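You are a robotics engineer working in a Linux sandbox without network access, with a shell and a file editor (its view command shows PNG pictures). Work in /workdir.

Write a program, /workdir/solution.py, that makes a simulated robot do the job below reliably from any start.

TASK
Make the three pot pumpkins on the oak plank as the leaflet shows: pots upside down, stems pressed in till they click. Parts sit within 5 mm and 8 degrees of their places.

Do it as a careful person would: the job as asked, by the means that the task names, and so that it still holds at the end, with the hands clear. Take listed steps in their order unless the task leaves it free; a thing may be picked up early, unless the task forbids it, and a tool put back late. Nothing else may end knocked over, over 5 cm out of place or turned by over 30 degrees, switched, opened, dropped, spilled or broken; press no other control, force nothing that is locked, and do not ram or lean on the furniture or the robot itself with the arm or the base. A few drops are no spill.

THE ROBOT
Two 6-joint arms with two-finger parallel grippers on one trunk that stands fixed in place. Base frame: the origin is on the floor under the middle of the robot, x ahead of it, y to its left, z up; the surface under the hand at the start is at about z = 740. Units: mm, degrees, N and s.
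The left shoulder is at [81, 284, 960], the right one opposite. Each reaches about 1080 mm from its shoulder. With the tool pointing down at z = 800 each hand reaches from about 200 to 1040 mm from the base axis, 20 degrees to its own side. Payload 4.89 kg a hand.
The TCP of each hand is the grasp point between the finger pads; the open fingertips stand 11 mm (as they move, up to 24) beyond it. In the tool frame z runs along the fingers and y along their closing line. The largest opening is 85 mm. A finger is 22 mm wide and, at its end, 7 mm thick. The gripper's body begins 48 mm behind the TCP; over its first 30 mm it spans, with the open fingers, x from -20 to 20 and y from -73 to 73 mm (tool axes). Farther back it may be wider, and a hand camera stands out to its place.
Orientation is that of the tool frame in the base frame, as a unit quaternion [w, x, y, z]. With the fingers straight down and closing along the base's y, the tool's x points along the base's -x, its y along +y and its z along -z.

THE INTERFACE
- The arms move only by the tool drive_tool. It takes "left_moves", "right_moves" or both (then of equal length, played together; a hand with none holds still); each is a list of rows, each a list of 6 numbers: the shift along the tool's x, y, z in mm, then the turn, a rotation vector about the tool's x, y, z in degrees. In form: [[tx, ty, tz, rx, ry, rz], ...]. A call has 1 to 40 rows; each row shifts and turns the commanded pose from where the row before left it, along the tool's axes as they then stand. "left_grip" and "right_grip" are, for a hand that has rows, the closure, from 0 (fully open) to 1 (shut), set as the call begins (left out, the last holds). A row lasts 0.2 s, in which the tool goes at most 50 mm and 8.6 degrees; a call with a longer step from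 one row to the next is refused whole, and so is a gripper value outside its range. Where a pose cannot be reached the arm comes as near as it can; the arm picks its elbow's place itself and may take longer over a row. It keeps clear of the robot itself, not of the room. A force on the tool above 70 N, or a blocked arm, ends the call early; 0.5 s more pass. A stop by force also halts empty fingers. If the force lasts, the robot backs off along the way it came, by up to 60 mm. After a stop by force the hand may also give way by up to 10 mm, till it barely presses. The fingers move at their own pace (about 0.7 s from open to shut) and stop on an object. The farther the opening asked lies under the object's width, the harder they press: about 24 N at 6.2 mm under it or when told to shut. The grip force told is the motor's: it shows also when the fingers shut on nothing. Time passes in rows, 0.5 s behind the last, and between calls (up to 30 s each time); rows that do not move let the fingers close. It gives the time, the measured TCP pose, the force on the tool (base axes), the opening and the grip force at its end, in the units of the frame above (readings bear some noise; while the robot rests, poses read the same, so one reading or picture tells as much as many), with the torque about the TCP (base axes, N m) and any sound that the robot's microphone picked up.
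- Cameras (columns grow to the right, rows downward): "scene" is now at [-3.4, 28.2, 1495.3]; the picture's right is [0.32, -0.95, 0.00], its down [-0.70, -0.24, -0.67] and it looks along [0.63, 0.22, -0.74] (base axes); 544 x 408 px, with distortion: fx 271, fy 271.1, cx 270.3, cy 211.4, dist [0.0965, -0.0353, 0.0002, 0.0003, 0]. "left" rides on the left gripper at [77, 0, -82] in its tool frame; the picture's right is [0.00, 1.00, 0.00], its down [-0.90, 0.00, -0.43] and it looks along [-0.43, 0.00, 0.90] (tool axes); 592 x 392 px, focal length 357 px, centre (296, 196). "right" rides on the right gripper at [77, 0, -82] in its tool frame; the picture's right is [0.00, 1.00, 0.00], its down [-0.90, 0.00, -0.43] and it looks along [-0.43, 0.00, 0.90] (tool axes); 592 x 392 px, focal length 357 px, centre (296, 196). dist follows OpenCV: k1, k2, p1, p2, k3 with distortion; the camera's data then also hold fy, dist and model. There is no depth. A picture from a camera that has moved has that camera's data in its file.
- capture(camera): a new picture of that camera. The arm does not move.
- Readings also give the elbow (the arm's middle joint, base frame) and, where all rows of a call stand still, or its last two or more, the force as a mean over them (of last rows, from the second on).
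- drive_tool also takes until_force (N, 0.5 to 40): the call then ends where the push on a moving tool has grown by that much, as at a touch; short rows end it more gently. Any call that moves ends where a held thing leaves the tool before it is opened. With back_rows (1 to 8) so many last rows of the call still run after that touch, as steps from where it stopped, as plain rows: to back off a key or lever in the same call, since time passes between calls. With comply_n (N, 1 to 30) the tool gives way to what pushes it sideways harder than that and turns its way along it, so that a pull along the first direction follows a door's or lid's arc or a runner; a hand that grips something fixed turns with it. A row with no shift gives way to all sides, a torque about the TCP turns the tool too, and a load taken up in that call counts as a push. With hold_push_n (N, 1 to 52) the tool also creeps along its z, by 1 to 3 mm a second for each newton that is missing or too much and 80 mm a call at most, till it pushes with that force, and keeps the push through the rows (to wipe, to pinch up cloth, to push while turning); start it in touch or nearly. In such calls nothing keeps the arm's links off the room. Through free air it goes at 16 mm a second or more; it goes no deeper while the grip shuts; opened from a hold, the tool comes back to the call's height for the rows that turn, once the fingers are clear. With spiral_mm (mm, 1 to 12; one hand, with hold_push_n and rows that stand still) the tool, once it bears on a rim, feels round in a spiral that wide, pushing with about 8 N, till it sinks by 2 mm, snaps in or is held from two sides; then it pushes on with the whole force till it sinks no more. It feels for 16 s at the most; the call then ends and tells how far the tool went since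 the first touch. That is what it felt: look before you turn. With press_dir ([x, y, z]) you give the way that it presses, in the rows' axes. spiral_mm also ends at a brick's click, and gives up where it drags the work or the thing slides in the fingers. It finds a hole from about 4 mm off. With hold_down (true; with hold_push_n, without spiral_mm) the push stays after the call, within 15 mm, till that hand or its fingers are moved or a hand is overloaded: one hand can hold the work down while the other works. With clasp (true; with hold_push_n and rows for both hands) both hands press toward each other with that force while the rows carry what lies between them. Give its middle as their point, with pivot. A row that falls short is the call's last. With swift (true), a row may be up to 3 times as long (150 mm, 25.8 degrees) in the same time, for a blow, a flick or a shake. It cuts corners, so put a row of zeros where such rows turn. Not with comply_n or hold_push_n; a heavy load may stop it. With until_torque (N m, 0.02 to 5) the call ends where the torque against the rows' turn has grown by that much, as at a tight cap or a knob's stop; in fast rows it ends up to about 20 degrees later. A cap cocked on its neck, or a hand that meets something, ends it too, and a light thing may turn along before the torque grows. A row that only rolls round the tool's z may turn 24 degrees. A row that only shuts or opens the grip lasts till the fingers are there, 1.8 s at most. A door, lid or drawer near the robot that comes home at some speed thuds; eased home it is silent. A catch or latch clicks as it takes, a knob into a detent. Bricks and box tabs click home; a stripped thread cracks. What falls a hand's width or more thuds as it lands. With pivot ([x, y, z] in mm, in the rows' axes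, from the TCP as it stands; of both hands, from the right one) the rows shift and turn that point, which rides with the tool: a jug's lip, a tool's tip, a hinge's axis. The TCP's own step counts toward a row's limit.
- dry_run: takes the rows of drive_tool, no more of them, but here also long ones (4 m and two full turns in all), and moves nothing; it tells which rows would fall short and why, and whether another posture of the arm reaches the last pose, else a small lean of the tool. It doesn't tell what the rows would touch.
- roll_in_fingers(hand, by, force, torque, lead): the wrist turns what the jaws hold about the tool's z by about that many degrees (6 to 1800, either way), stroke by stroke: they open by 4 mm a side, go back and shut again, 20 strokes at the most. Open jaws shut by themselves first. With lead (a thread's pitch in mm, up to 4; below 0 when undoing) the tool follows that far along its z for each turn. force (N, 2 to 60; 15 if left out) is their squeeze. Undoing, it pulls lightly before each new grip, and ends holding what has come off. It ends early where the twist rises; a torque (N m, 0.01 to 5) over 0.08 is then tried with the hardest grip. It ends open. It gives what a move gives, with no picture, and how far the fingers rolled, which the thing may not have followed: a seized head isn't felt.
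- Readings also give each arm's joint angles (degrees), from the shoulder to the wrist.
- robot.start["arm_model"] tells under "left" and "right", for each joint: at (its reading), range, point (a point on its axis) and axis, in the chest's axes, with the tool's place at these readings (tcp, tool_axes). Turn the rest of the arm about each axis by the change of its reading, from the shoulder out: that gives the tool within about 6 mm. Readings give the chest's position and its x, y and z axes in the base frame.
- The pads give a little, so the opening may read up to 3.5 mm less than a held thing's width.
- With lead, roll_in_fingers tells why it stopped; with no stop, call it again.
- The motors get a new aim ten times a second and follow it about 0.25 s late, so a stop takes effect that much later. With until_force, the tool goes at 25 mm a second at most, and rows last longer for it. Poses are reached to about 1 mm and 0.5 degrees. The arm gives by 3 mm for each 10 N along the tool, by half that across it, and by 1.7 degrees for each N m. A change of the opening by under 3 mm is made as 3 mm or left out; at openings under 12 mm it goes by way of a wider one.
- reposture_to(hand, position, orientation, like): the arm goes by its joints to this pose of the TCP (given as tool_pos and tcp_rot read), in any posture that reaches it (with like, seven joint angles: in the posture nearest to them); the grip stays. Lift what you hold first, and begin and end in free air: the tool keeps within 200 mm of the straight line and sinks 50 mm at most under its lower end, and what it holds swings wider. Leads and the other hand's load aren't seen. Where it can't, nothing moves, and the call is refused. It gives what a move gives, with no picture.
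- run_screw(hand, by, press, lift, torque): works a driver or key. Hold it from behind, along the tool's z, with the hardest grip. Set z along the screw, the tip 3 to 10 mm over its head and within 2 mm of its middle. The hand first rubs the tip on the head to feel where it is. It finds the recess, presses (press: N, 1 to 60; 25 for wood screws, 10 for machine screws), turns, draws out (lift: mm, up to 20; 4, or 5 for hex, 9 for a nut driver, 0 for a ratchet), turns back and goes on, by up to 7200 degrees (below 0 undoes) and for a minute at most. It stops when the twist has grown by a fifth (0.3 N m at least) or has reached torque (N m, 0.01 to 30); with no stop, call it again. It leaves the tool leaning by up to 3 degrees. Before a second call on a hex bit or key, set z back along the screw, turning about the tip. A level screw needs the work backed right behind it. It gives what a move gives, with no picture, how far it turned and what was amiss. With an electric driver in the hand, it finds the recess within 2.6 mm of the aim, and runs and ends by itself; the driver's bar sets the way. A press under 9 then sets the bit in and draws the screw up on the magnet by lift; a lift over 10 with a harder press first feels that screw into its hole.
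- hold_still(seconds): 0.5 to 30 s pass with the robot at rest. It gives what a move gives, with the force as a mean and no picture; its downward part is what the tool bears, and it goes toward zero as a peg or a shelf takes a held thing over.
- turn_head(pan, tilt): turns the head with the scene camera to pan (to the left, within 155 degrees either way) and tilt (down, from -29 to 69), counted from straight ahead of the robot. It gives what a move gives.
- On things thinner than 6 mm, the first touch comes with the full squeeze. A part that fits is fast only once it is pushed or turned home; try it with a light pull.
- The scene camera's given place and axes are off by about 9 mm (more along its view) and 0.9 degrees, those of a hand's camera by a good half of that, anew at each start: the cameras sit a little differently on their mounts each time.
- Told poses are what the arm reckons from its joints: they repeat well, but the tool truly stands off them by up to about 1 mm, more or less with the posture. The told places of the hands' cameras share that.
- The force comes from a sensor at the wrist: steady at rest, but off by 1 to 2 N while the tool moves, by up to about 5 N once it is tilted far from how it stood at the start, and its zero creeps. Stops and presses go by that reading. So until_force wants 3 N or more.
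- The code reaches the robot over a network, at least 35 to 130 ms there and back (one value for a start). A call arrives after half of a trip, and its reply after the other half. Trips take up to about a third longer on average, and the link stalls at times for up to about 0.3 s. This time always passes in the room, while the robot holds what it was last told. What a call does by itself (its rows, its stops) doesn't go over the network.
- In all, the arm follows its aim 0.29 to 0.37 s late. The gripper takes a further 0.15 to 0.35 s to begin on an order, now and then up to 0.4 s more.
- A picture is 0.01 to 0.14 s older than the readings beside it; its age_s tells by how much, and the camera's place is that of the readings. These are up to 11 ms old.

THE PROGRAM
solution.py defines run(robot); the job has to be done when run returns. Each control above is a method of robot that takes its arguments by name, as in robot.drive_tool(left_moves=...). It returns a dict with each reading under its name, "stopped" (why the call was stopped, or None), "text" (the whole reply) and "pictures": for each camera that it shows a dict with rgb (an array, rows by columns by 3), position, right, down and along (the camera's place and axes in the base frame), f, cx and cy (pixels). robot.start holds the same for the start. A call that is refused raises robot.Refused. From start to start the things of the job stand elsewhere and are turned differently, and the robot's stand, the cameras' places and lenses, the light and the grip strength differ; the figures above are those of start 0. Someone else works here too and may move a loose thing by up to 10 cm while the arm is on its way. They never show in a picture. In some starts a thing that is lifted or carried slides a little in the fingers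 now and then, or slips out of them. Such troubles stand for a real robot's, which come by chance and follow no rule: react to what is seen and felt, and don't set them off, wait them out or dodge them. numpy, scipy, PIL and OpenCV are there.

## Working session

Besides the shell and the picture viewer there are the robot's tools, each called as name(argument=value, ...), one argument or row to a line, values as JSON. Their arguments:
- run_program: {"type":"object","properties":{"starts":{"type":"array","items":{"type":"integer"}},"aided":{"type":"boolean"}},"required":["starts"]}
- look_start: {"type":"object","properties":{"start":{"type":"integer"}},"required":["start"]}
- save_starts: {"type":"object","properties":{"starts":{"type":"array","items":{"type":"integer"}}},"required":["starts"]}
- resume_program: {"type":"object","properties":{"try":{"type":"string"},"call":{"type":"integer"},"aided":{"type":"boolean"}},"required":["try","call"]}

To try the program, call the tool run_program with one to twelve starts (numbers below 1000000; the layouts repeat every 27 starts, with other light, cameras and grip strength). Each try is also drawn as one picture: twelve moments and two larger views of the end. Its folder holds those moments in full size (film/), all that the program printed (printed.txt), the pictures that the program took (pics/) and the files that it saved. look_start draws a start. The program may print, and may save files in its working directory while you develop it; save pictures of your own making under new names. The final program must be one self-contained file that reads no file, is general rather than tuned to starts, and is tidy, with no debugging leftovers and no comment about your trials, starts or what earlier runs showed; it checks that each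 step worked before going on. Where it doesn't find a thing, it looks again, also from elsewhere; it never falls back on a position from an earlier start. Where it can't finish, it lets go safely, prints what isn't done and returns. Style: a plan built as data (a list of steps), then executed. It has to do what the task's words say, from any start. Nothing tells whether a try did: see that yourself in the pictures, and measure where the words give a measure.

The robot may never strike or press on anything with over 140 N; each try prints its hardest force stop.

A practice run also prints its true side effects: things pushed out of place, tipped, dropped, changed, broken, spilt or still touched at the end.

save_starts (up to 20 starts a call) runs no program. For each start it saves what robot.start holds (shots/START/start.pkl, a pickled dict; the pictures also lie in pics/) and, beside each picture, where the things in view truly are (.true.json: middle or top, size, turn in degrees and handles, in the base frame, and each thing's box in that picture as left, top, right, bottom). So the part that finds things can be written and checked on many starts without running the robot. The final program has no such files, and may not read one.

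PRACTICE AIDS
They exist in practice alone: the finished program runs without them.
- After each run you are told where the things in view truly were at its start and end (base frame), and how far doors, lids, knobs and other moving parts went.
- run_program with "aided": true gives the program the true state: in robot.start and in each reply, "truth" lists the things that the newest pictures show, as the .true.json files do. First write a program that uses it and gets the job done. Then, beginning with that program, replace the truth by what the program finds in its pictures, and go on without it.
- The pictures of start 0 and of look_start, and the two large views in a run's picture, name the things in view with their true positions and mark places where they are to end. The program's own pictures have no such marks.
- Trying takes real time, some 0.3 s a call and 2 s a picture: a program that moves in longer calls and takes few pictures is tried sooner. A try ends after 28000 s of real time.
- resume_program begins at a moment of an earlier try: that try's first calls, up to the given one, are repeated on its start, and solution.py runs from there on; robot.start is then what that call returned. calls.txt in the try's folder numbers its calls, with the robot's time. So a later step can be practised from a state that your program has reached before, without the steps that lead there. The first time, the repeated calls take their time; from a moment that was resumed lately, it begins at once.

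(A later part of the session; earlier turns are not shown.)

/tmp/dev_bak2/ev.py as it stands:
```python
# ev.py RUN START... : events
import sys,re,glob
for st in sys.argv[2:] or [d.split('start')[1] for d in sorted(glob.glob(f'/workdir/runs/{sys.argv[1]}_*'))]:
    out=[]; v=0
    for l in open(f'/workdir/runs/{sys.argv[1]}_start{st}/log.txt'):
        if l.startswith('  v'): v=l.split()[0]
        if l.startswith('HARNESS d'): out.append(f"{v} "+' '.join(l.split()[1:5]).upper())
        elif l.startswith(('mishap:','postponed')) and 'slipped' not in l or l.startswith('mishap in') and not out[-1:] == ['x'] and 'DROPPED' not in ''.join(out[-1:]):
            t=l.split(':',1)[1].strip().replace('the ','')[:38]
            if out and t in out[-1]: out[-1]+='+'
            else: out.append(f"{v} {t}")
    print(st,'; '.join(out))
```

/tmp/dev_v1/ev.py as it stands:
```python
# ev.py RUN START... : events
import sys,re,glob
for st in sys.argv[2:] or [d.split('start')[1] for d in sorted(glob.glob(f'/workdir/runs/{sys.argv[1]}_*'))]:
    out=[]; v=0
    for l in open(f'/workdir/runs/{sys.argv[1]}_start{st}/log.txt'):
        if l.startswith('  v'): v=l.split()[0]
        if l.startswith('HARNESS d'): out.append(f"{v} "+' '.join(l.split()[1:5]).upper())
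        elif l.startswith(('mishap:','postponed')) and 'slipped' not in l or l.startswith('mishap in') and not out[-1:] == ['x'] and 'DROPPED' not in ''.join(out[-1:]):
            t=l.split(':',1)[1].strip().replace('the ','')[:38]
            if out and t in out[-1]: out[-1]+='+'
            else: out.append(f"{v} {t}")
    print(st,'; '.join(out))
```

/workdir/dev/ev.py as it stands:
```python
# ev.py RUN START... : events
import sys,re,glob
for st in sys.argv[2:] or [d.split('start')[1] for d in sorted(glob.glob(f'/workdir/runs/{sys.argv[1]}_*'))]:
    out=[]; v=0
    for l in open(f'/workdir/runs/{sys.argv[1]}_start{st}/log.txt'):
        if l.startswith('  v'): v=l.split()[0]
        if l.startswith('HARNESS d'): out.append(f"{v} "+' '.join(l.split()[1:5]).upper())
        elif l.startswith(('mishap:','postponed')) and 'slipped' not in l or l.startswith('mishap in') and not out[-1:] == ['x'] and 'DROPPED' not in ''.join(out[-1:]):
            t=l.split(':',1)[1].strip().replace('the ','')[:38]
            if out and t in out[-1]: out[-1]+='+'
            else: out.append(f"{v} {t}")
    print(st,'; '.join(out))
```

run_program(
  starts=[117,118,120,121,125,126,127,128,129,130,131,132],
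)

```text
start 117: the program ran to its end; ended at 1157 s after 469 calls; force stops 0; side effects: none; picture: runs/026_start117/film.png
truly, at the start (base frame, mm): oak display plank middle [848.0, 180.0, 752.0], turned -90.0 degrees; large pumpkin pot middle [661.0, 517.0, 790.0], turned -89.0 degrees; burlap collar middle [621.0, 96.0, 761.0], turned -89.0 degrees; green maple leaf middle [717.0, 98.0, 766.0], turned -89.0 degrees; middle pumpkin pot middle [663.0, 407.0, 784.0], turned -89.0 degrees; burlap collar middle [623.0, 6.0, 761.0], turned -89.0 degrees; yellow maple leaf middle [719.0, 8.0, 766.0], turned -89.0 degrees; little pumpkin pot middle [664.0, 310.0, 778.0], turned -89.0 degrees; burlap collar middle [624.0, -84.0, 761.0], turned -89.0 degrees; red maple leaf middle [721.0, -82.0, 766.0], turned -89.0 degrees; birch twig stem middle [765.0, -243.0, 749.0], turned 51.0 degrees; cork stem middle [705.0, -266.0, 751.0], turned 50.0 degrees; green knob stem middle [575.0, -239.0, 752.0], turned -164.0 degrees; pumpkin parts board middle [666.0, 182.0, 755.0], turned -89.0 degrees; cabinet handle middle [855.0, 475.0, 758.0], turned -78.0 degrees; pot pumpkin leaflet middle [1002.0, 195.0, 860.0], turned -90.0 degrees
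truly, at the end (base frame, mm): oak display plank middle [848.0, 180.0, 752.0], turned -90.0 degrees; large pumpkin pot middle [849.0, 277.0, 799.0], turned 149.0 degrees; burlap collar middle [849.0, 277.0, 844.0], turned 87.0 degrees; green maple leaf middle [835.0, 284.0, 851.0], turned 60.0 degrees; middle pumpkin pot middle [848.0, 168.0, 793.0], turned -86.0 degrees; burlap collar middle [849.0, 168.0, 832.0], turned -91.0 degrees; yellow maple leaf middle [834.0, 162.0, 839.0], turned 110.0 degrees; little pumpkin pot middle [849.0, 72.0, 787.0], turned -107.0 degrees; burlap collar middle [849.0, 72.0, 820.0], turned -91.0 degrees; red maple leaf middle [834.0, 76.0, 827.0], turned 75.0 degrees; birch twig stem middle [849.0, 276.0, 863.0], turned -90.0 degrees; cork stem middle [848.0, 168.0, 848.0], turned 89.0 degrees; green knob stem middle [849.0, 72.0, 834.0], turned 162.0 degrees
truly, parts that move: glue gun trigger turns from 0 (shut) to 18 (open) degrees: -0 at the start, -0 to -0 on the way, -0 at the end
The three pumpkins are made.

start 118: the program ran to its end; ended at 1299 s after 514 calls; force stops 0; side effects: none; picture: runs/026_start118/film.png
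truly, at the start (base frame, mm): oak display plank middle [898.0, 230.0, 752.0], turned -90.0 degrees; large pumpkin pot middle [711.0, 572.0, 790.0], turned -89.0 degrees; burlap collar middle [672.0, 152.0, 761.0], turned -89.0 degrees; green maple leaf middle [768.0, 153.0, 766.0], turned -89.0 degrees; middle pumpkin pot middle [713.0, 462.0, 784.0], turned -89.0 degrees; burlap collar middle [673.0, 62.0, 761.0], turned -89.0 degrees; yellow maple leaf middle [770.0, 63.0, 766.0], turned -89.0 degrees; little pumpkin pot middle [715.0, 365.0, 778.0], turned -89.0 degrees; burlap collar middle [675.0, -28.0, 761.0], turned -89.0 degrees; red maple leaf middle [772.0, -27.0, 766.0], turned -89.0 degrees; birch twig stem middle [682.0, -179.0, 749.0], turned -46.0 degrees; cork stem middle [625.0, -197.0, 751.0], turned 131.0 degrees; green knob stem middle [796.0, -234.0, 752.0], turned -19.0 degrees; pumpkin parts board middle [717.0, 237.0, 755.0], turned -89.0 degrees; cabinet handle middle [905.0, 525.0, 758.0], turned -78.0 degrees
truly, at the end (base frame, mm): oak display plank middle [898.0, 230.0, 752.0], turned -90.0 degrees; large pumpkin pot middle [899.0, 329.0, 799.0], turned -125.0 degrees; burlap collar middle [899.0, 330.0, 844.0], turned 90.0 degrees; green maple leaf middle [888.0, 337.0, 851.0], turned 60.0 degrees; middle pumpkin pot middle [898.0, 217.0, 793.0], turned -110.0 degrees; burlap collar middle [899.0, 217.0, 832.0], turned 88.0 degrees; yellow maple leaf middle [884.0, 211.0, 839.0], turned 111.0 degrees; little pumpkin pot middle [899.0, 123.0, 787.0], turned -76.0 degrees; burlap collar middle [899.0, 123.0, 820.0], turned -90.0 degrees; red maple leaf middle [885.0, 128.0, 827.0], turned 75.0 degrees; birch twig stem middle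 [899.0, 328.0, 863.0], turned -91.0 degrees; cork stem middle [898.0, 217.0, 848.0], turned 34.0 degrees; green knob stem middle [899.0, 123.0, 834.0], turned 151.0 degrees
truly, parts that move: glue gun trigger turns from 0 (shut) to 18 (open) degrees: -0 at the start, -0 to -0 on the way, -0 at the end
The three pumpkins are made.

start 120: the program ran to its end; ended at 1197 s after 491 calls; force stops 0; side effects: none; picture: runs/026_start120/film.png
truly, at the start (base frame, mm): oak display plank middle [898.0, 180.0, 752.0], turned -90.0 degrees; large pumpkin pot middle [733.0, 562.0, 790.0], turned -91.0 degrees; burlap collar middle [679.0, 143.0, 761.0], turned -91.0 degrees; green maple leaf middle [775.0, 141.0, 766.0], turned -91.0 degrees; middle pumpkin pot middle [731.0, 452.0, 784.0], turned -91.0 degrees; burlap collar middle [677.0, 53.0, 761.0], turned -91.0 degrees; yellow maple leaf middle [773.0, 51.0, 766.0], turned -91.0 degrees; little pumpkin pot middle [729.0, 355.0, 778.0], turned -91.0 degrees; burlap collar middle [675.0, -37.0, 761.0], turned -91.0 degrees; red maple leaf middle [772.0, -39.0, 766.0], turned -91.0 degrees; birch twig stem middle [756.0, -207.0, 749.0], turned -107.0 degrees; cork stem middle [812.0, -199.0, 751.0], turned -65.0 degrees; green knob stem middle [703.0, -184.0, 755.0], turned -10.0 degrees; pumpkin parts board middle [727.0, 227.0, 755.0], turned -91.0 degrees
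truly, at the end (base frame, mm): oak display plank middle [898.0, 180.0, 752.0], turned -90.0 degrees; large pumpkin pot middle [899.0, 278.0, 799.0], turned 129.0 degrees; burlap collar middle [898.0, 278.0, 844.0], turned 89.0 degrees; green maple leaf middle [888.0, 286.0, 851.0], turned 60.0 degrees; middle pumpkin pot middle [898.0, 168.0, 793.0], turned -104.0 degrees; burlap collar middle [899.0, 168.0, 832.0], turned -90.0 degrees; yellow maple leaf middle [884.0, 163.0, 839.0], turned 110.0 degrees; little pumpkin pot middle [899.0, 73.0, 787.0], turned -73.0 degrees; burlap collar middle [900.0, 73.0, 820.0], turned 88.0 degrees; red maple leaf middle [886.0, 78.0, 827.0], turned 76.0 degrees; birch twig stem middle [899.0, 277.0, 863.0], turned -90.0 degrees; cork stem middle [898.0, 168.0, 848.0], turned 41.0 degrees; green knob stem middle [899.0, 73.0, 834.0], turned 154.0 degrees
truly, parts that move: glue gun switch slides from 0 (shut) to 12 (open) mm: 0 at the start, 0 to 0 on the way, 0 at the end
The three pumpkins are made.

start 121: the program ran to its end; ended at 1322 s after 525 calls; force stops 0; side effects: none; picture: runs/026_start121/film.png
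truly, at the start (base frame, mm): oak display plank middle [941.0, 241.0, 752.0], turned -91.0 degrees; large pumpkin pot middle [773.0, 595.0, 790.0], turned -92.0 degrees; burlap collar middle [715.0, 176.0, 761.0], turned -92.0 degrees; green maple leaf middle [812.0, 173.0, 766.0], turned -92.0 degrees; middle pumpkin pot middle [771.0, 485.0, 784.0], turned -92.0 degrees; burlap collar middle [713.0, 86.0, 761.0], turned -92.0 degrees; yellow maple leaf middle [809.0, 83.0, 766.0], turned -92.0 degrees; little pumpkin pot middle [768.0, 388.0, 778.0], turned -92.0 degrees; burlap collar middle [711.0, -4.0, 761.0], turned -92.0 degrees; red maple leaf middle [807.0, -6.0, 766.0], turned -92.0 degrees; birch twig stem middle [689.0, -169.0, 749.0], turned 77.0 degrees; cork stem middle [889.0, -144.0, 751.0], turned -25.0 degrees; green knob stem middle [871.0, -105.0, 755.0], turned -81.0 degrees; pumpkin parts board middle [765.0, 260.0, 755.0], turned -92.0 degrees
truly, at the end (base frame, mm): oak display plank middle [942.0, 241.0, 752.0], turned -91.0 degrees; large pumpkin pot middle [944.0, 339.0, 799.0], turned -95.0 degrees; burlap collar middle [944.0, 340.0, 844.0], turned 89.0 degrees; green maple leaf middle [932.0, 345.0, 851.0], turned 59.0 degrees; middle pumpkin pot middle [942.0, 228.0, 793.0], turned 21.0 degrees; burlap collar middle [942.0, 228.0, 832.0], turned -92.0 degrees; yellow maple leaf middle [929.0, 224.0, 839.0], turned 109.0 degrees; little pumpkin pot middle [940.0, 133.0, 787.0], turned -44.0 degrees; burlap collar middle [940.0, 133.0, 820.0], turned -93.0 degrees; red maple leaf middle [927.0, 138.0, 827.0], turned 73.0 degrees; birch twig stem middle [944.0, 338.0, 863.0], turned -91.0 degrees; cork stem middle [942.0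, 228.0, 848.0], turned 137.0 degrees; green knob stem middle [940.0, 133.0, 834.0], turned -138.0 degrees
truly, parts that move: glue gun switch slides from 0 (shut) to 12 (open) mm: 0 at the start, 0 to 0 on the way, 0 at the end; glue gun trigger turns from 0 (shut) to 18 (open) degrees: -0 at the start, -0 to -0 on the way, -0 at the end
The three pumpkins are made.

start 125: the program ran to its end; ended at 1600 s after 644 calls; force stops 0; side effects: none; picture: runs/026_start125/film.png
truly, at the start (base frame, mm): oak display plank middle [790.0, 86.0, 752.0], turned -88.0 degrees; large pumpkin pot middle [610.0, 399.0, 790.0], turned -89.0 degrees; burlap collar middle [569.0, -22.0, 761.0], turned -89.0 degrees; green maple leaf middle [666.0, -20.0, 766.0], turned -89.0 degrees; middle pumpkin pot middle [612.0, 289.0, 784.0], turned -89.0 degrees; burlap collar middle [570.0, -112.0, 761.0], turned -89.0 degrees; yellow maple leaf middle [667.0, -110.0, 766.0], turned -89.0 degrees; little pumpkin pot middle [613.0, 192.0, 778.0], turned -89.0 degrees; burlap collar middle [572.0, -202.0, 761.0], turned -89.0 degrees; red maple leaf middle [668.0, -200.0, 766.0], turned -89.0 degrees; birch twig stem middle [573.0, -357.0, 749.0], turned -107.0 degrees; cork stem middle [748.0, -251.0, 751.0], turned 35.0 degrees; green knob stem middle [666.0, -347.0, 755.0], turned -171.0 degrees; cabinet handle middle [805.0, 375.0, 758.0], turned -78.0 degrees; pumpkin parts board middle [615.0, 64.0, 755.0], turned -89.0 degrees; cabinet knob middle [915.0, 340.0, 756.0], turned -90.0 degrees
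truly, at the end (base frame, mm): oak display plank middle [790.0, 86.0, 752.0], turned -88.0 degrees; large pumpkin pot middle [787.0, 184.0, 799.0], turned 136.0 degrees; burlap collar middle [787.0, 184.0, 844.0], turned 63.0 degrees; green maple leaf middle [774.0, 191.0, 851.0], turned 62.0 degrees; middle pumpkin pot middle [791.0, 74.0, 793.0], turned -108.0 degrees; burlap collar middle [790.0, 75.0, 832.0], turned 93.0 degrees; yellow maple leaf middle [776.0, 68.0, 839.0], turned 113.0 degrees; little pumpkin pot middle [794.0, -23.0, 787.0], turned -70.0 degrees; burlap collar middle [794.0, -24.0, 820.0], turned 92.0 degrees; red maple leaf middle [781.0, -21.0, 827.0], turned 77.0 degrees; birch twig stem middle [787.0, 183.0, 863.0], turned -87.0 degrees; cork stem middle [791.0, 74.0, 848.0], turned -154.0 degrees; green knob stem middle [794.0, -23.0, 834.0], turned 157.0 degrees
The three pumpkins are made.

start 126: the program ran to its end; ended at 1178 s after 490 calls; force stops 0; side effects: none; picture: runs/026_start126/film.png
truly, at the start (base frame, mm): oak display plank middle [948.0, 180.0, 752.0], turned -90.0 degrees; large pumpkin pot middle [765.0, 498.0, 790.0], turned -89.0 degrees; burlap collar middle [721.0, 77.0, 761.0], turned -89.0 degrees; green maple leaf middle [818.0, 78.0, 766.0], turned -89.0 degrees; middle pumpkin pot middle [766.0, 388.0, 784.0], turned -89.0 degrees; burlap collar middle [722.0, -13.0, 761.0], turned -89.0 degrees; yellow maple leaf middle [819.0, -12.0, 766.0], turned -89.0 degrees; little pumpkin pot middle [766.0, 291.0, 778.0], turned -89.0 degrees; burlap collar middle [723.0, -103.0, 761.0], turned -89.0 degrees; red maple leaf middle [820.0, -102.0, 766.0], turned -89.0 degrees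; birch twig stem middle [651.0, -206.0, 749.0], turned -161.0 degrees; cork stem middle [899.0, -58.0, 751.0], turned -42.0 degrees; green knob stem middle [834.0, -287.0, 752.0], turned 101.0 degrees; pumpkin parts board middle [768.0, 163.0, 755.0], turned -89.0 degrees
truly, at the end (base frame, mm): oak display plank middle [948.0, 180.0, 752.0], turned -90.0 degrees; large pumpkin pot middle [947.0, 278.0, 799.0], turned -125.0 degrees; burlap collar middle [947.0, 278.0, 844.0], turned 87.0 degrees; green maple leaf middle [934.0, 285.0, 851.0], turned 61.0 degrees; middle pumpkin pot middle [947.0, 168.0, 793.0], turned -159.0 degrees; yellow maple leaf middle [932.0, 162.0, 839.0], turned 110.0 degrees; little pumpkin pot middle [948.0, 72.0, 787.0], turned -133.0 degrees; burlap collar middle [948.0, 72.0, 820.0], turned -95.0 degrees; red maple leaf middle [933.0, 75.0, 827.0], turned 75.0 degrees; birch twig stem middle [947.0, 277.0, 863.0], turned -90.0 degrees; cork stem middle [947.0, 168.0, 848.0], turned 138.0 degrees; green knob stem middle [948.0, 72.0, 834.0], turned -15.0 degrees
truly, parts that move: glue gun switch slides from 0 (shut) to 12 (open) mm: 0 at the start, 0 to 0 on the way, 0 at the end; glue gun trigger turns from 0 (shut) to 18 (open) degrees: -0 at the start, -0 to -0 on the way, -0 at the end
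The three pumpkins are made.

start 127: the program ran to its end; ended at 1250 s after 527 calls; force stops 0; side effects: none; picture: runs/026_start127/film.png
truly, at the start (base frame, mm): oak display plank middle [948.0, 180.0, 752.0], turned -90.0 degrees; large pumpkin pot middle [767.0, 522.0, 790.0], turned -89.0 degrees; burlap collar middle [728.0, 101.0, 761.0], turned -89.0 degrees; green maple leaf middle [824.0, 103.0, 766.0], turned -89.0 degrees; middle pumpkin pot middle [769.0, 412.0, 784.0], turned -89.0 degrees; burlap collar middle [729.0, 11.0, 761.0], turned -89.0 degrees; yellow maple leaf middle [826.0, 13.0, 766.0], turned -89.0 degrees; little pumpkin pot middle [771.0, 315.0, 778.0], turned -89.0 degrees; burlap collar middle [731.0, -79.0, 761.0], turned -89.0 degrees; red maple leaf middle [827.0, -77.0, 766.0], turned -89.0 degrees; birch twig stem middle [655.0, 83.0, 749.0], turned -14.0 degrees; cork stem middle [645.0, -19.0, 751.0], turned -128.0 degrees; green knob stem middle [695.0, -236.0, 752.0], turned -27.0 degrees; pumpkin parts board middle [773.0, 187.0, 755.0], turned -89.0 degrees
truly, at the end (base frame, mm): oak display plank middle [948.0, 180.0, 752.0], turned -90.0 degrees; large pumpkin pot middle [947.0, 277.0, 799.0], turned -126.0 degrees; burlap collar middle [947.0, 276.0, 844.0], turned 87.0 degrees; green maple leaf middle [934.0, 284.0, 851.0], turned 61.0 degrees; middle pumpkin pot middle [948.0, 167.0, 793.0], turned -149.0 degrees; yellow maple leaf middle [934.0, 162.0, 839.0], turned 111.0 degrees; little pumpkin pot middle [949.0, 72.0, 787.0], turned -137.0 degrees; burlap collar middle [949.0, 71.0, 820.0], turned -94.0 degrees; red maple leaf middle [935.0, 75.0, 827.0], turned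 76.0 degrees; birch twig stem middle [947.0, 275.0, 863.0], turned -89.0 degrees; cork stem middle [948.0, 167.0, 848.0], turned -44.0 degrees; green knob stem middle [949.0, 72.0, 834.0], turned 82.0 degrees
truly, parts that move: glue gun trigger turns from 0 (shut) to 18 (open) degrees: -0 at the start, -0 to -0 on the way, -0 at the end
The three pumpkins are made.

start 128: the program ran to its end; ended at 1214 s after 491 calls; force stops 0; side effects: none; picture: runs/026_start128/film.png
truly, at the start (base frame, mm): oak display plank middle [848.0, 230.0, 752.0], turned -90.0 degrees; large pumpkin pot middle [675.0, 565.0, 790.0], turned -90.0 degrees; burlap collar middle [628.0, 145.0, 761.0], turned -90.0 degrees; green maple leaf middle [724.0, 145.0, 766.0], turned -90.0 degrees; middle pumpkin pot middle [675.0, 455.0, 784.0], turned -90.0 degrees; burlap collar middle [628.0, 55.0, 761.0], turned -90.0 degrees; yellow maple leaf middle [724.0, 55.0, 766.0], turned -90.0 degrees; little pumpkin pot middle [675.0, 358.0, 778.0], turned -90.0 degrees; burlap collar middle [628.0, -35.0, 761.0], turned -90.0 degrees; red maple leaf middle [724.0, -35.0, 766.0], turned -90.0 degrees; birch twig stem middle [563.0, -51.0, 749.0], turned 11.0 degrees; cork stem middle [806.0, -126.0, 751.0], turned 160.0 degrees; green knob stem middle [567.0, -105.0, 752.0], turned 154.0 degrees; pumpkin parts board middle [675.0, 230.0, 755.0], turned -90.0 degrees; cabinet handle middle [855.0, 525.0, 758.0], turned -78.0 degrees; burlap square middle [867.0, -52.0, 741.0], its own corners [[805.0, -2.0, 740.0], [820.0, -111.0, 740.0], [928.0, -100.0, 741.0], [914.0, 8.0, 741.0]], 100% lying open
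truly, at the end (base frame, mm): oak display plank middle [848.0, 230.0, 752.0], turned -90.0 degrees; large pumpkin pot middle [847.0, 327.0, 799.0], turned 26.0 degrees; burlap collar middle [847.0, 327.0, 844.0], turned 90.0 degrees; green maple leaf middle [835.0, 333.0, 851.0], turned 61.0 degrees; middle pumpkin pot middle [848.0, 217.0, 793.0], turned -165.0 degrees; burlap collar middle [848.0, 217.0, 832.0], turned 89.0 degrees; yellow maple leaf middle [833.0, 213.0, 839.0], turned 110.0 degrees; little pumpkin pot middle [849.0, 122.0, 787.0], turned -147.0 degrees; burlap collar middle [850.0, 123.0, 820.0], turned 89.0 degrees; red maple leaf middle [834.0, 126.0, 827.0], turned 75.0 degrees; birch twig stem middle [847.0, 326.0, 863.0], turned -91.0 degrees; cork stem middle [848.0, 217.0, 848.0], turned 58.0 degrees; green knob stem middle [849.0, 122.0, 834.0], turned -151.0 degrees
truly, parts that move: glue gun trigger turns from 0 (shut) to 18 (open) degrees: -0 at the start, -0 to -0 on the way, -0 at the end
The three pumpkins are made.

start 129: the program ran to its end; ended at 1178 s after 470 calls; force stops 0; side effects: none; picture: runs/026_start129/film.png
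truly, at the start (base frame, mm): oak display plank middle [794.0, 186.0, 752.0], turned -91.0 degrees; large pumpkin pot middle [608.0, 492.0, 790.0], turned -90.0 degrees; burlap collar middle [559.0, 72.0, 761.0], turned -90.0 degrees; green maple leaf middle [656.0, 72.0, 766.0], turned -90.0 degrees; middle pumpkin pot middle [608.0, 382.0, 784.0], turned -90.0 degrees; burlap collar middle [559.0, -18.0, 761.0], turned -90.0 degrees; yellow maple leaf middle [655.0, -18.0, 766.0], turned -90.0 degrees; little pumpkin pot middle [607.0, 285.0, 778.0], turned -90.0 degrees; burlap collar middle [558.0, -108.0, 761.0], turned -90.0 degrees; red maple leaf middle [655.0, -108.0, 766.0], turned -90.0 degrees; birch twig stem middle [759.0, -93.0, 750.0], turned 113.0 degrees; cork stem middle [724.0, -174.0, 753.0], turned -76.0 degrees; green knob stem middle [513.0, -244.0, 755.0], turned 50.0 degrees; pumpkin parts board middle [607.0, 157.0, 755.0], turned -90.0 degrees; burlap square middle [817.0, -102.0, 741.0], its own corners [[755.0, -52.0, 740.0], [770.0, -161.0, 740.0], [878.0, -150.0, 741.0], [864.0, -42.0, 741.0]], 100% lying open; pot pumpkin leaflet middle [952.0, 195.0, 860.0], turned -90.0 degrees
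truly, at the end (base frame, mm): oak display plank middle [794.0, 186.0, 752.0], turned -91.0 degrees; large pumpkin pot middle [795.0, 283.0, 799.0], turned -146.0 degrees; burlap collar middle [794.0, 282.0, 844.0], turned -93.0 degrees; green maple leaf middle [783.0, 291.0, 851.0], turned 59.0 degrees; middle pumpkin pot middle [794.0, 173.0, 793.0], turned -43.0 degrees; burlap collar middle [795.0, 173.0, 832.0], turned -92.0 degrees; yellow maple leaf middle [779.0, 168.0, 839.0], turned 110.0 degrees; little pumpkin pot middle [793.0, 78.0, 787.0], turned -110.0 degrees; burlap collar middle [793.0, 78.0, 820.0], turned 88.0 degrees; red maple leaf middle [777.0, 83.0, 827.0], turned 75.0 degrees; birch twig stem middle [795.0, 281.0, 863.0], turned -91.0 degrees; cork stem middle [794.0, 173.0, 848.0], turned 175.0 degrees; green knob stem middle [793.0, 78.0, 834.0], turned 139.0 degrees
truly, parts that move: glue gun trigger turns from 0 (shut) to 18 (open) degrees: -0 at the start, -0 to -0 on the way, -0 at the end
The three pumpkins are made.

start 130: the program ran to its end; ended at 1244 s after 486 calls; force stops 0; side effects: none; picture: runs/026_start130/film.png
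truly, at the start (base frame, mm): oak display plank middle [891.0, 285.0, 752.0], turned 88.0 degrees; large pumpkin pot middle [722.0, 561.0, 790.0], turned -90.0 degrees; burlap collar middle [672.0, 141.0, 761.0], turned -90.0 degrees; green maple leaf middle [769.0, 141.0, 766.0], turned -90.0 degrees; middle pumpkin pot middle [721.0, 451.0, 784.0], turned -90.0 degrees; burlap collar middle [672.0, 51.0, 761.0], turned -90.0 degrees; yellow maple leaf middle [768.0, 51.0, 766.0], turned -90.0 degrees; little pumpkin pot middle [720.0, 354.0, 778.0], turned -90.0 degrees; burlap collar middle [671.0, -39.0, 761.0], turned -90.0 degrees; red maple leaf middle [768.0, -39.0, 766.0], turned -90.0 degrees; birch twig stem middle [837.0, -68.0, 749.0], turned -9.0 degrees; cork stem middle [607.0, 53.0, 753.0], turned 62.0 degrees; green knob stem middle [724.0, -186.0, 755.0], turned -2.0 degrees; pumpkin parts board middle [720.0, 226.0, 755.0], turned -90.0 degrees
truly, at the end (base frame, mm): oak display plank middle [891.0, 285.0, 752.0], turned 88.0 degrees; large pumpkin pot middle [888.0, 186.0, 799.0], turned -79.0 degrees; burlap collar middle [888.0, 185.0, 844.0], turned 88.0 degrees; green maple leaf middle [899.0, 179.0, 851.0], turned -122.0 degrees; middle pumpkin pot middle [892.0, 297.0, 793.0], turned -109.0 degrees; burlap collar middle [893.0, 298.0, 832.0], turned 88.0 degrees; yellow maple leaf middle [907.0, 302.0, 839.0], turned -72.0 degrees; little pumpkin pot middle [897.0, 393.0, 787.0], turned -79.0 degrees; burlap collar middle [898.0, 393.0, 820.0], turned 87.0 degrees; red maple leaf middle [912.0, 388.0, 827.0], turned -106.0 degrees; birch twig stem middle [888.0, 187.0, 863.0], turned 87.0 degrees; cork stem middle [892.0, 297.0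, 848.0], turned -19.0 degrees; green knob stem middle [897.0, 393.0, 834.0], turned -162.0 degrees
truly, parts that move: glue gun trigger turns from 0 (shut) to 18 (open) degrees: -0 at the start, -0 to -0 on the way, -0 at the end
The three pumpkins are made.

start 131: the program ran to its end; ended at 1137 s after 465 calls; force stops 0; side effects: none; picture: runs/026_start131/film.png
truly, at the start (base frame, mm): oak display plank middle [798.0, 130.0, 752.0], turned -90.0 degrees; large pumpkin pot middle [618.0, 462.0, 790.0], turned -90.0 degrees; burlap collar middle [568.0, 42.0, 761.0], turned -90.0 degrees; green maple leaf middle [664.0, 41.0, 766.0], turned -90.0 degrees; middle pumpkin pot middle [617.0, 352.0, 784.0], turned -90.0 degrees; burlap collar middle [567.0, -48.0, 761.0], turned -90.0 degrees; yellow maple leaf middle [663.0, -49.0, 766.0], turned -90.0 degrees; little pumpkin pot middle [616.0, 255.0, 778.0], turned -90.0 degrees; burlap collar middle [566.0, -138.0, 761.0], turned -90.0 degrees; red maple leaf middle [663.0, -139.0, 766.0], turned -90.0 degrees; birch twig stem middle [528.0, -285.0, 749.0], turned 91.0 degrees; cork stem middle [731.0, -232.0, 753.0], turned -93.0 degrees; green knob stem middle [734.0, -77.0, 752.0], turned 57.0 degrees; pumpkin parts board middle [615.0, 127.0, 755.0], turned -90.0 degrees; cabinet handle middle [805.0, 425.0, 758.0], turned -78.0 degrees; pot pumpkin leaflet middle [952.0, 145.0, 860.0], turned -90.0 degrees
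truly, at the end (base frame, mm): oak display plank middle [798.0, 130.0, 752.0], turned -90.0 degrees; large pumpkin pot middle [798.0, 228.0, 799.0], turned 108.0 degrees; burlap collar middle [797.0, 228.0, 844.0], turned 89.0 degrees; green maple leaf middle [784.0, 236.0, 851.0], turned 60.0 degrees; middle pumpkin pot middle [798.0, 117.0, 793.0], turned -126.0 degrees; burlap collar middle [799.0, 117.0, 832.0], turned 89.0 degrees; yellow maple leaf middle [784.0, 111.0, 839.0], turned 110.0 degrees; little pumpkin pot middle [799.0, 22.0, 787.0], turned -103.0 degrees; burlap collar middle [799.0, 21.0, 820.0], turned 89.0 degrees; red maple leaf middle [785.0, 26.0, 827.0], turned 75.0 degrees; birch twig stem middle [798.0, 227.0, 863.0], turned -91.0 degrees; cork stem middle [798.0, 117.0, 848.0], turned 71.0 degrees; green knob stem middle [799.0, 22.0, 834.0], turned 84.0 degrees
truly, parts that move: glue gun trigger turns from 0 (shut) to 18 (open) degrees: -0 at the start, -0 to -0 on the way, -0 at the end
The three pumpkins are made.

start 132: the program ran to its end; ended at 1342 s after 554 calls; force stops 0; side effects: none; picture: runs/026_start132/film.png
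truly, at the start (base frame, mm): oak display plank middle [898.0, 230.0, 752.0], turned -90.0 degrees; large pumpkin pot middle [725.0, 565.0, 790.0], turned -90.0 degrees; burlap collar middle [678.0, 145.0, 761.0], turned -90.0 degrees; green maple leaf middle [774.0, 145.0, 766.0], turned -90.0 degrees; middle pumpkin pot middle [725.0, 455.0, 784.0], turned -90.0 degrees; burlap collar middle [678.0, 55.0, 761.0], turned -90.0 degrees; yellow maple leaf middle [774.0, 55.0, 766.0], turned -90.0 degrees; little pumpkin pot middle [725.0, 358.0, 778.0], turned -90.0 degrees; burlap collar middle [678.0, -35.0, 761.0], turned -90.0 degrees; red maple leaf middle [774.0, -35.0, 766.0], turned -90.0 degrees; birch twig stem middle [772.0, -189.0, 749.0], turned 127.0 degrees; cork stem middle [860.0, -53.0, 751.0], turned -24.0 degrees; green knob stem middle [827.0, -131.0, 755.0], turned 102.0 degrees; pumpkin parts board middle [725.0, 230.0, 755.0], turned -90.0 degrees; cabinet handle middle [905.0, 525.0, 758.0], turned -78.0 degrees; pot pumpkin leaflet middle [1052.0, 245.0, 860.0], turned -90.0 degrees
truly, at the end (base frame, mm): oak display plank middle [898.0, 230.0, 752.0], turned -90.0 degrees; large pumpkin pot middle [897.0, 330.0, 799.0], turned -155.0 degrees; burlap collar middle [897.0, 330.0, 844.0], turned 91.0 degrees; green maple leaf middle [885.0, 338.0, 851.0], turned 59.0 degrees; middle pumpkin pot middle [899.0, 218.0, 793.0], turned -23.0 degrees; burlap collar middle [899.0, 219.0, 832.0], turned 90.0 degrees; yellow maple leaf middle [885.0, 215.0, 839.0], turned 110.0 degrees; little pumpkin pot middle [899.0, 123.0, 787.0], turned 20.0 degrees; burlap collar middle [900.0, 124.0, 820.0], turned -91.0 degrees; red maple leaf middle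 [885.0, 126.0, 827.0], turned 74.0 degrees; birch twig stem middle [897.0, 329.0, 863.0], turned -92.0 degrees; cork stem middle [899.0, 218.0, 848.0], turned 152.0 degrees; green knob stem middle [899.0, 123.0, 834.0], turned 141.0 degrees
truly, parts that move: glue gun trigger turns from 0 (shut) to 18 (open) degrees: -0 at the start, -0 to -0 on the way, -0 at the end
The three pumpkins are made.
```

```bash
cd /workdir; cat dev/build.sh; ls runs | tail -20; OMP_NUM_THREADS=1 python3 dev/ev.py 026 | head -80
```

```text
#!/bin/bash
# usage: build.sh dev|final [extra files]
cd /workdir/dev
if [ "$1" = final ]; then cat p[1-9]*.py | grep -v '# DEV' > ../solution.py; else shift; cat p[1-9]*.py d_notes.py "$@" > ../solution.py; fi
python3 -m py_compile ../solution.py && wc -l ../solution.py
025_start115
025_start116
025_start119
025_start122
025_start123
025_start124
025_start134
025_start136
026_start117
026_start118
026_start120
026_start121
026_start125
026_start126
026_start127
026_start128
026_start129
026_start130
026_start131
026_start132
117 
118 v27 plank is not where it was; v123 there is too little room round birch s
120 
121 v154 little pot is not where it was
125 v59 first collar slipped out of fingers; v67 first collar is not where it was+; v185 there is too little room round cork st
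126 
127 v26 large pot stayed behind as hand rose
128 
129 
130 
131 
132 v27 plank is not where it was; v46 fingers missed middle pot+; v59 little pot is not where it was
```

```bash
cd /workdir; dev/build.sh final; wc solution.py; grep -n "DEV\|note(" solution.py | head; awk 'length>120' solution.py | wc -l; python3 -m pyflakes solution.py 2>&1 | head
```

```text
1808 ../solution.py
 1808 11451 90902 solution.py
0
python3.13: No module named pyflakes
```

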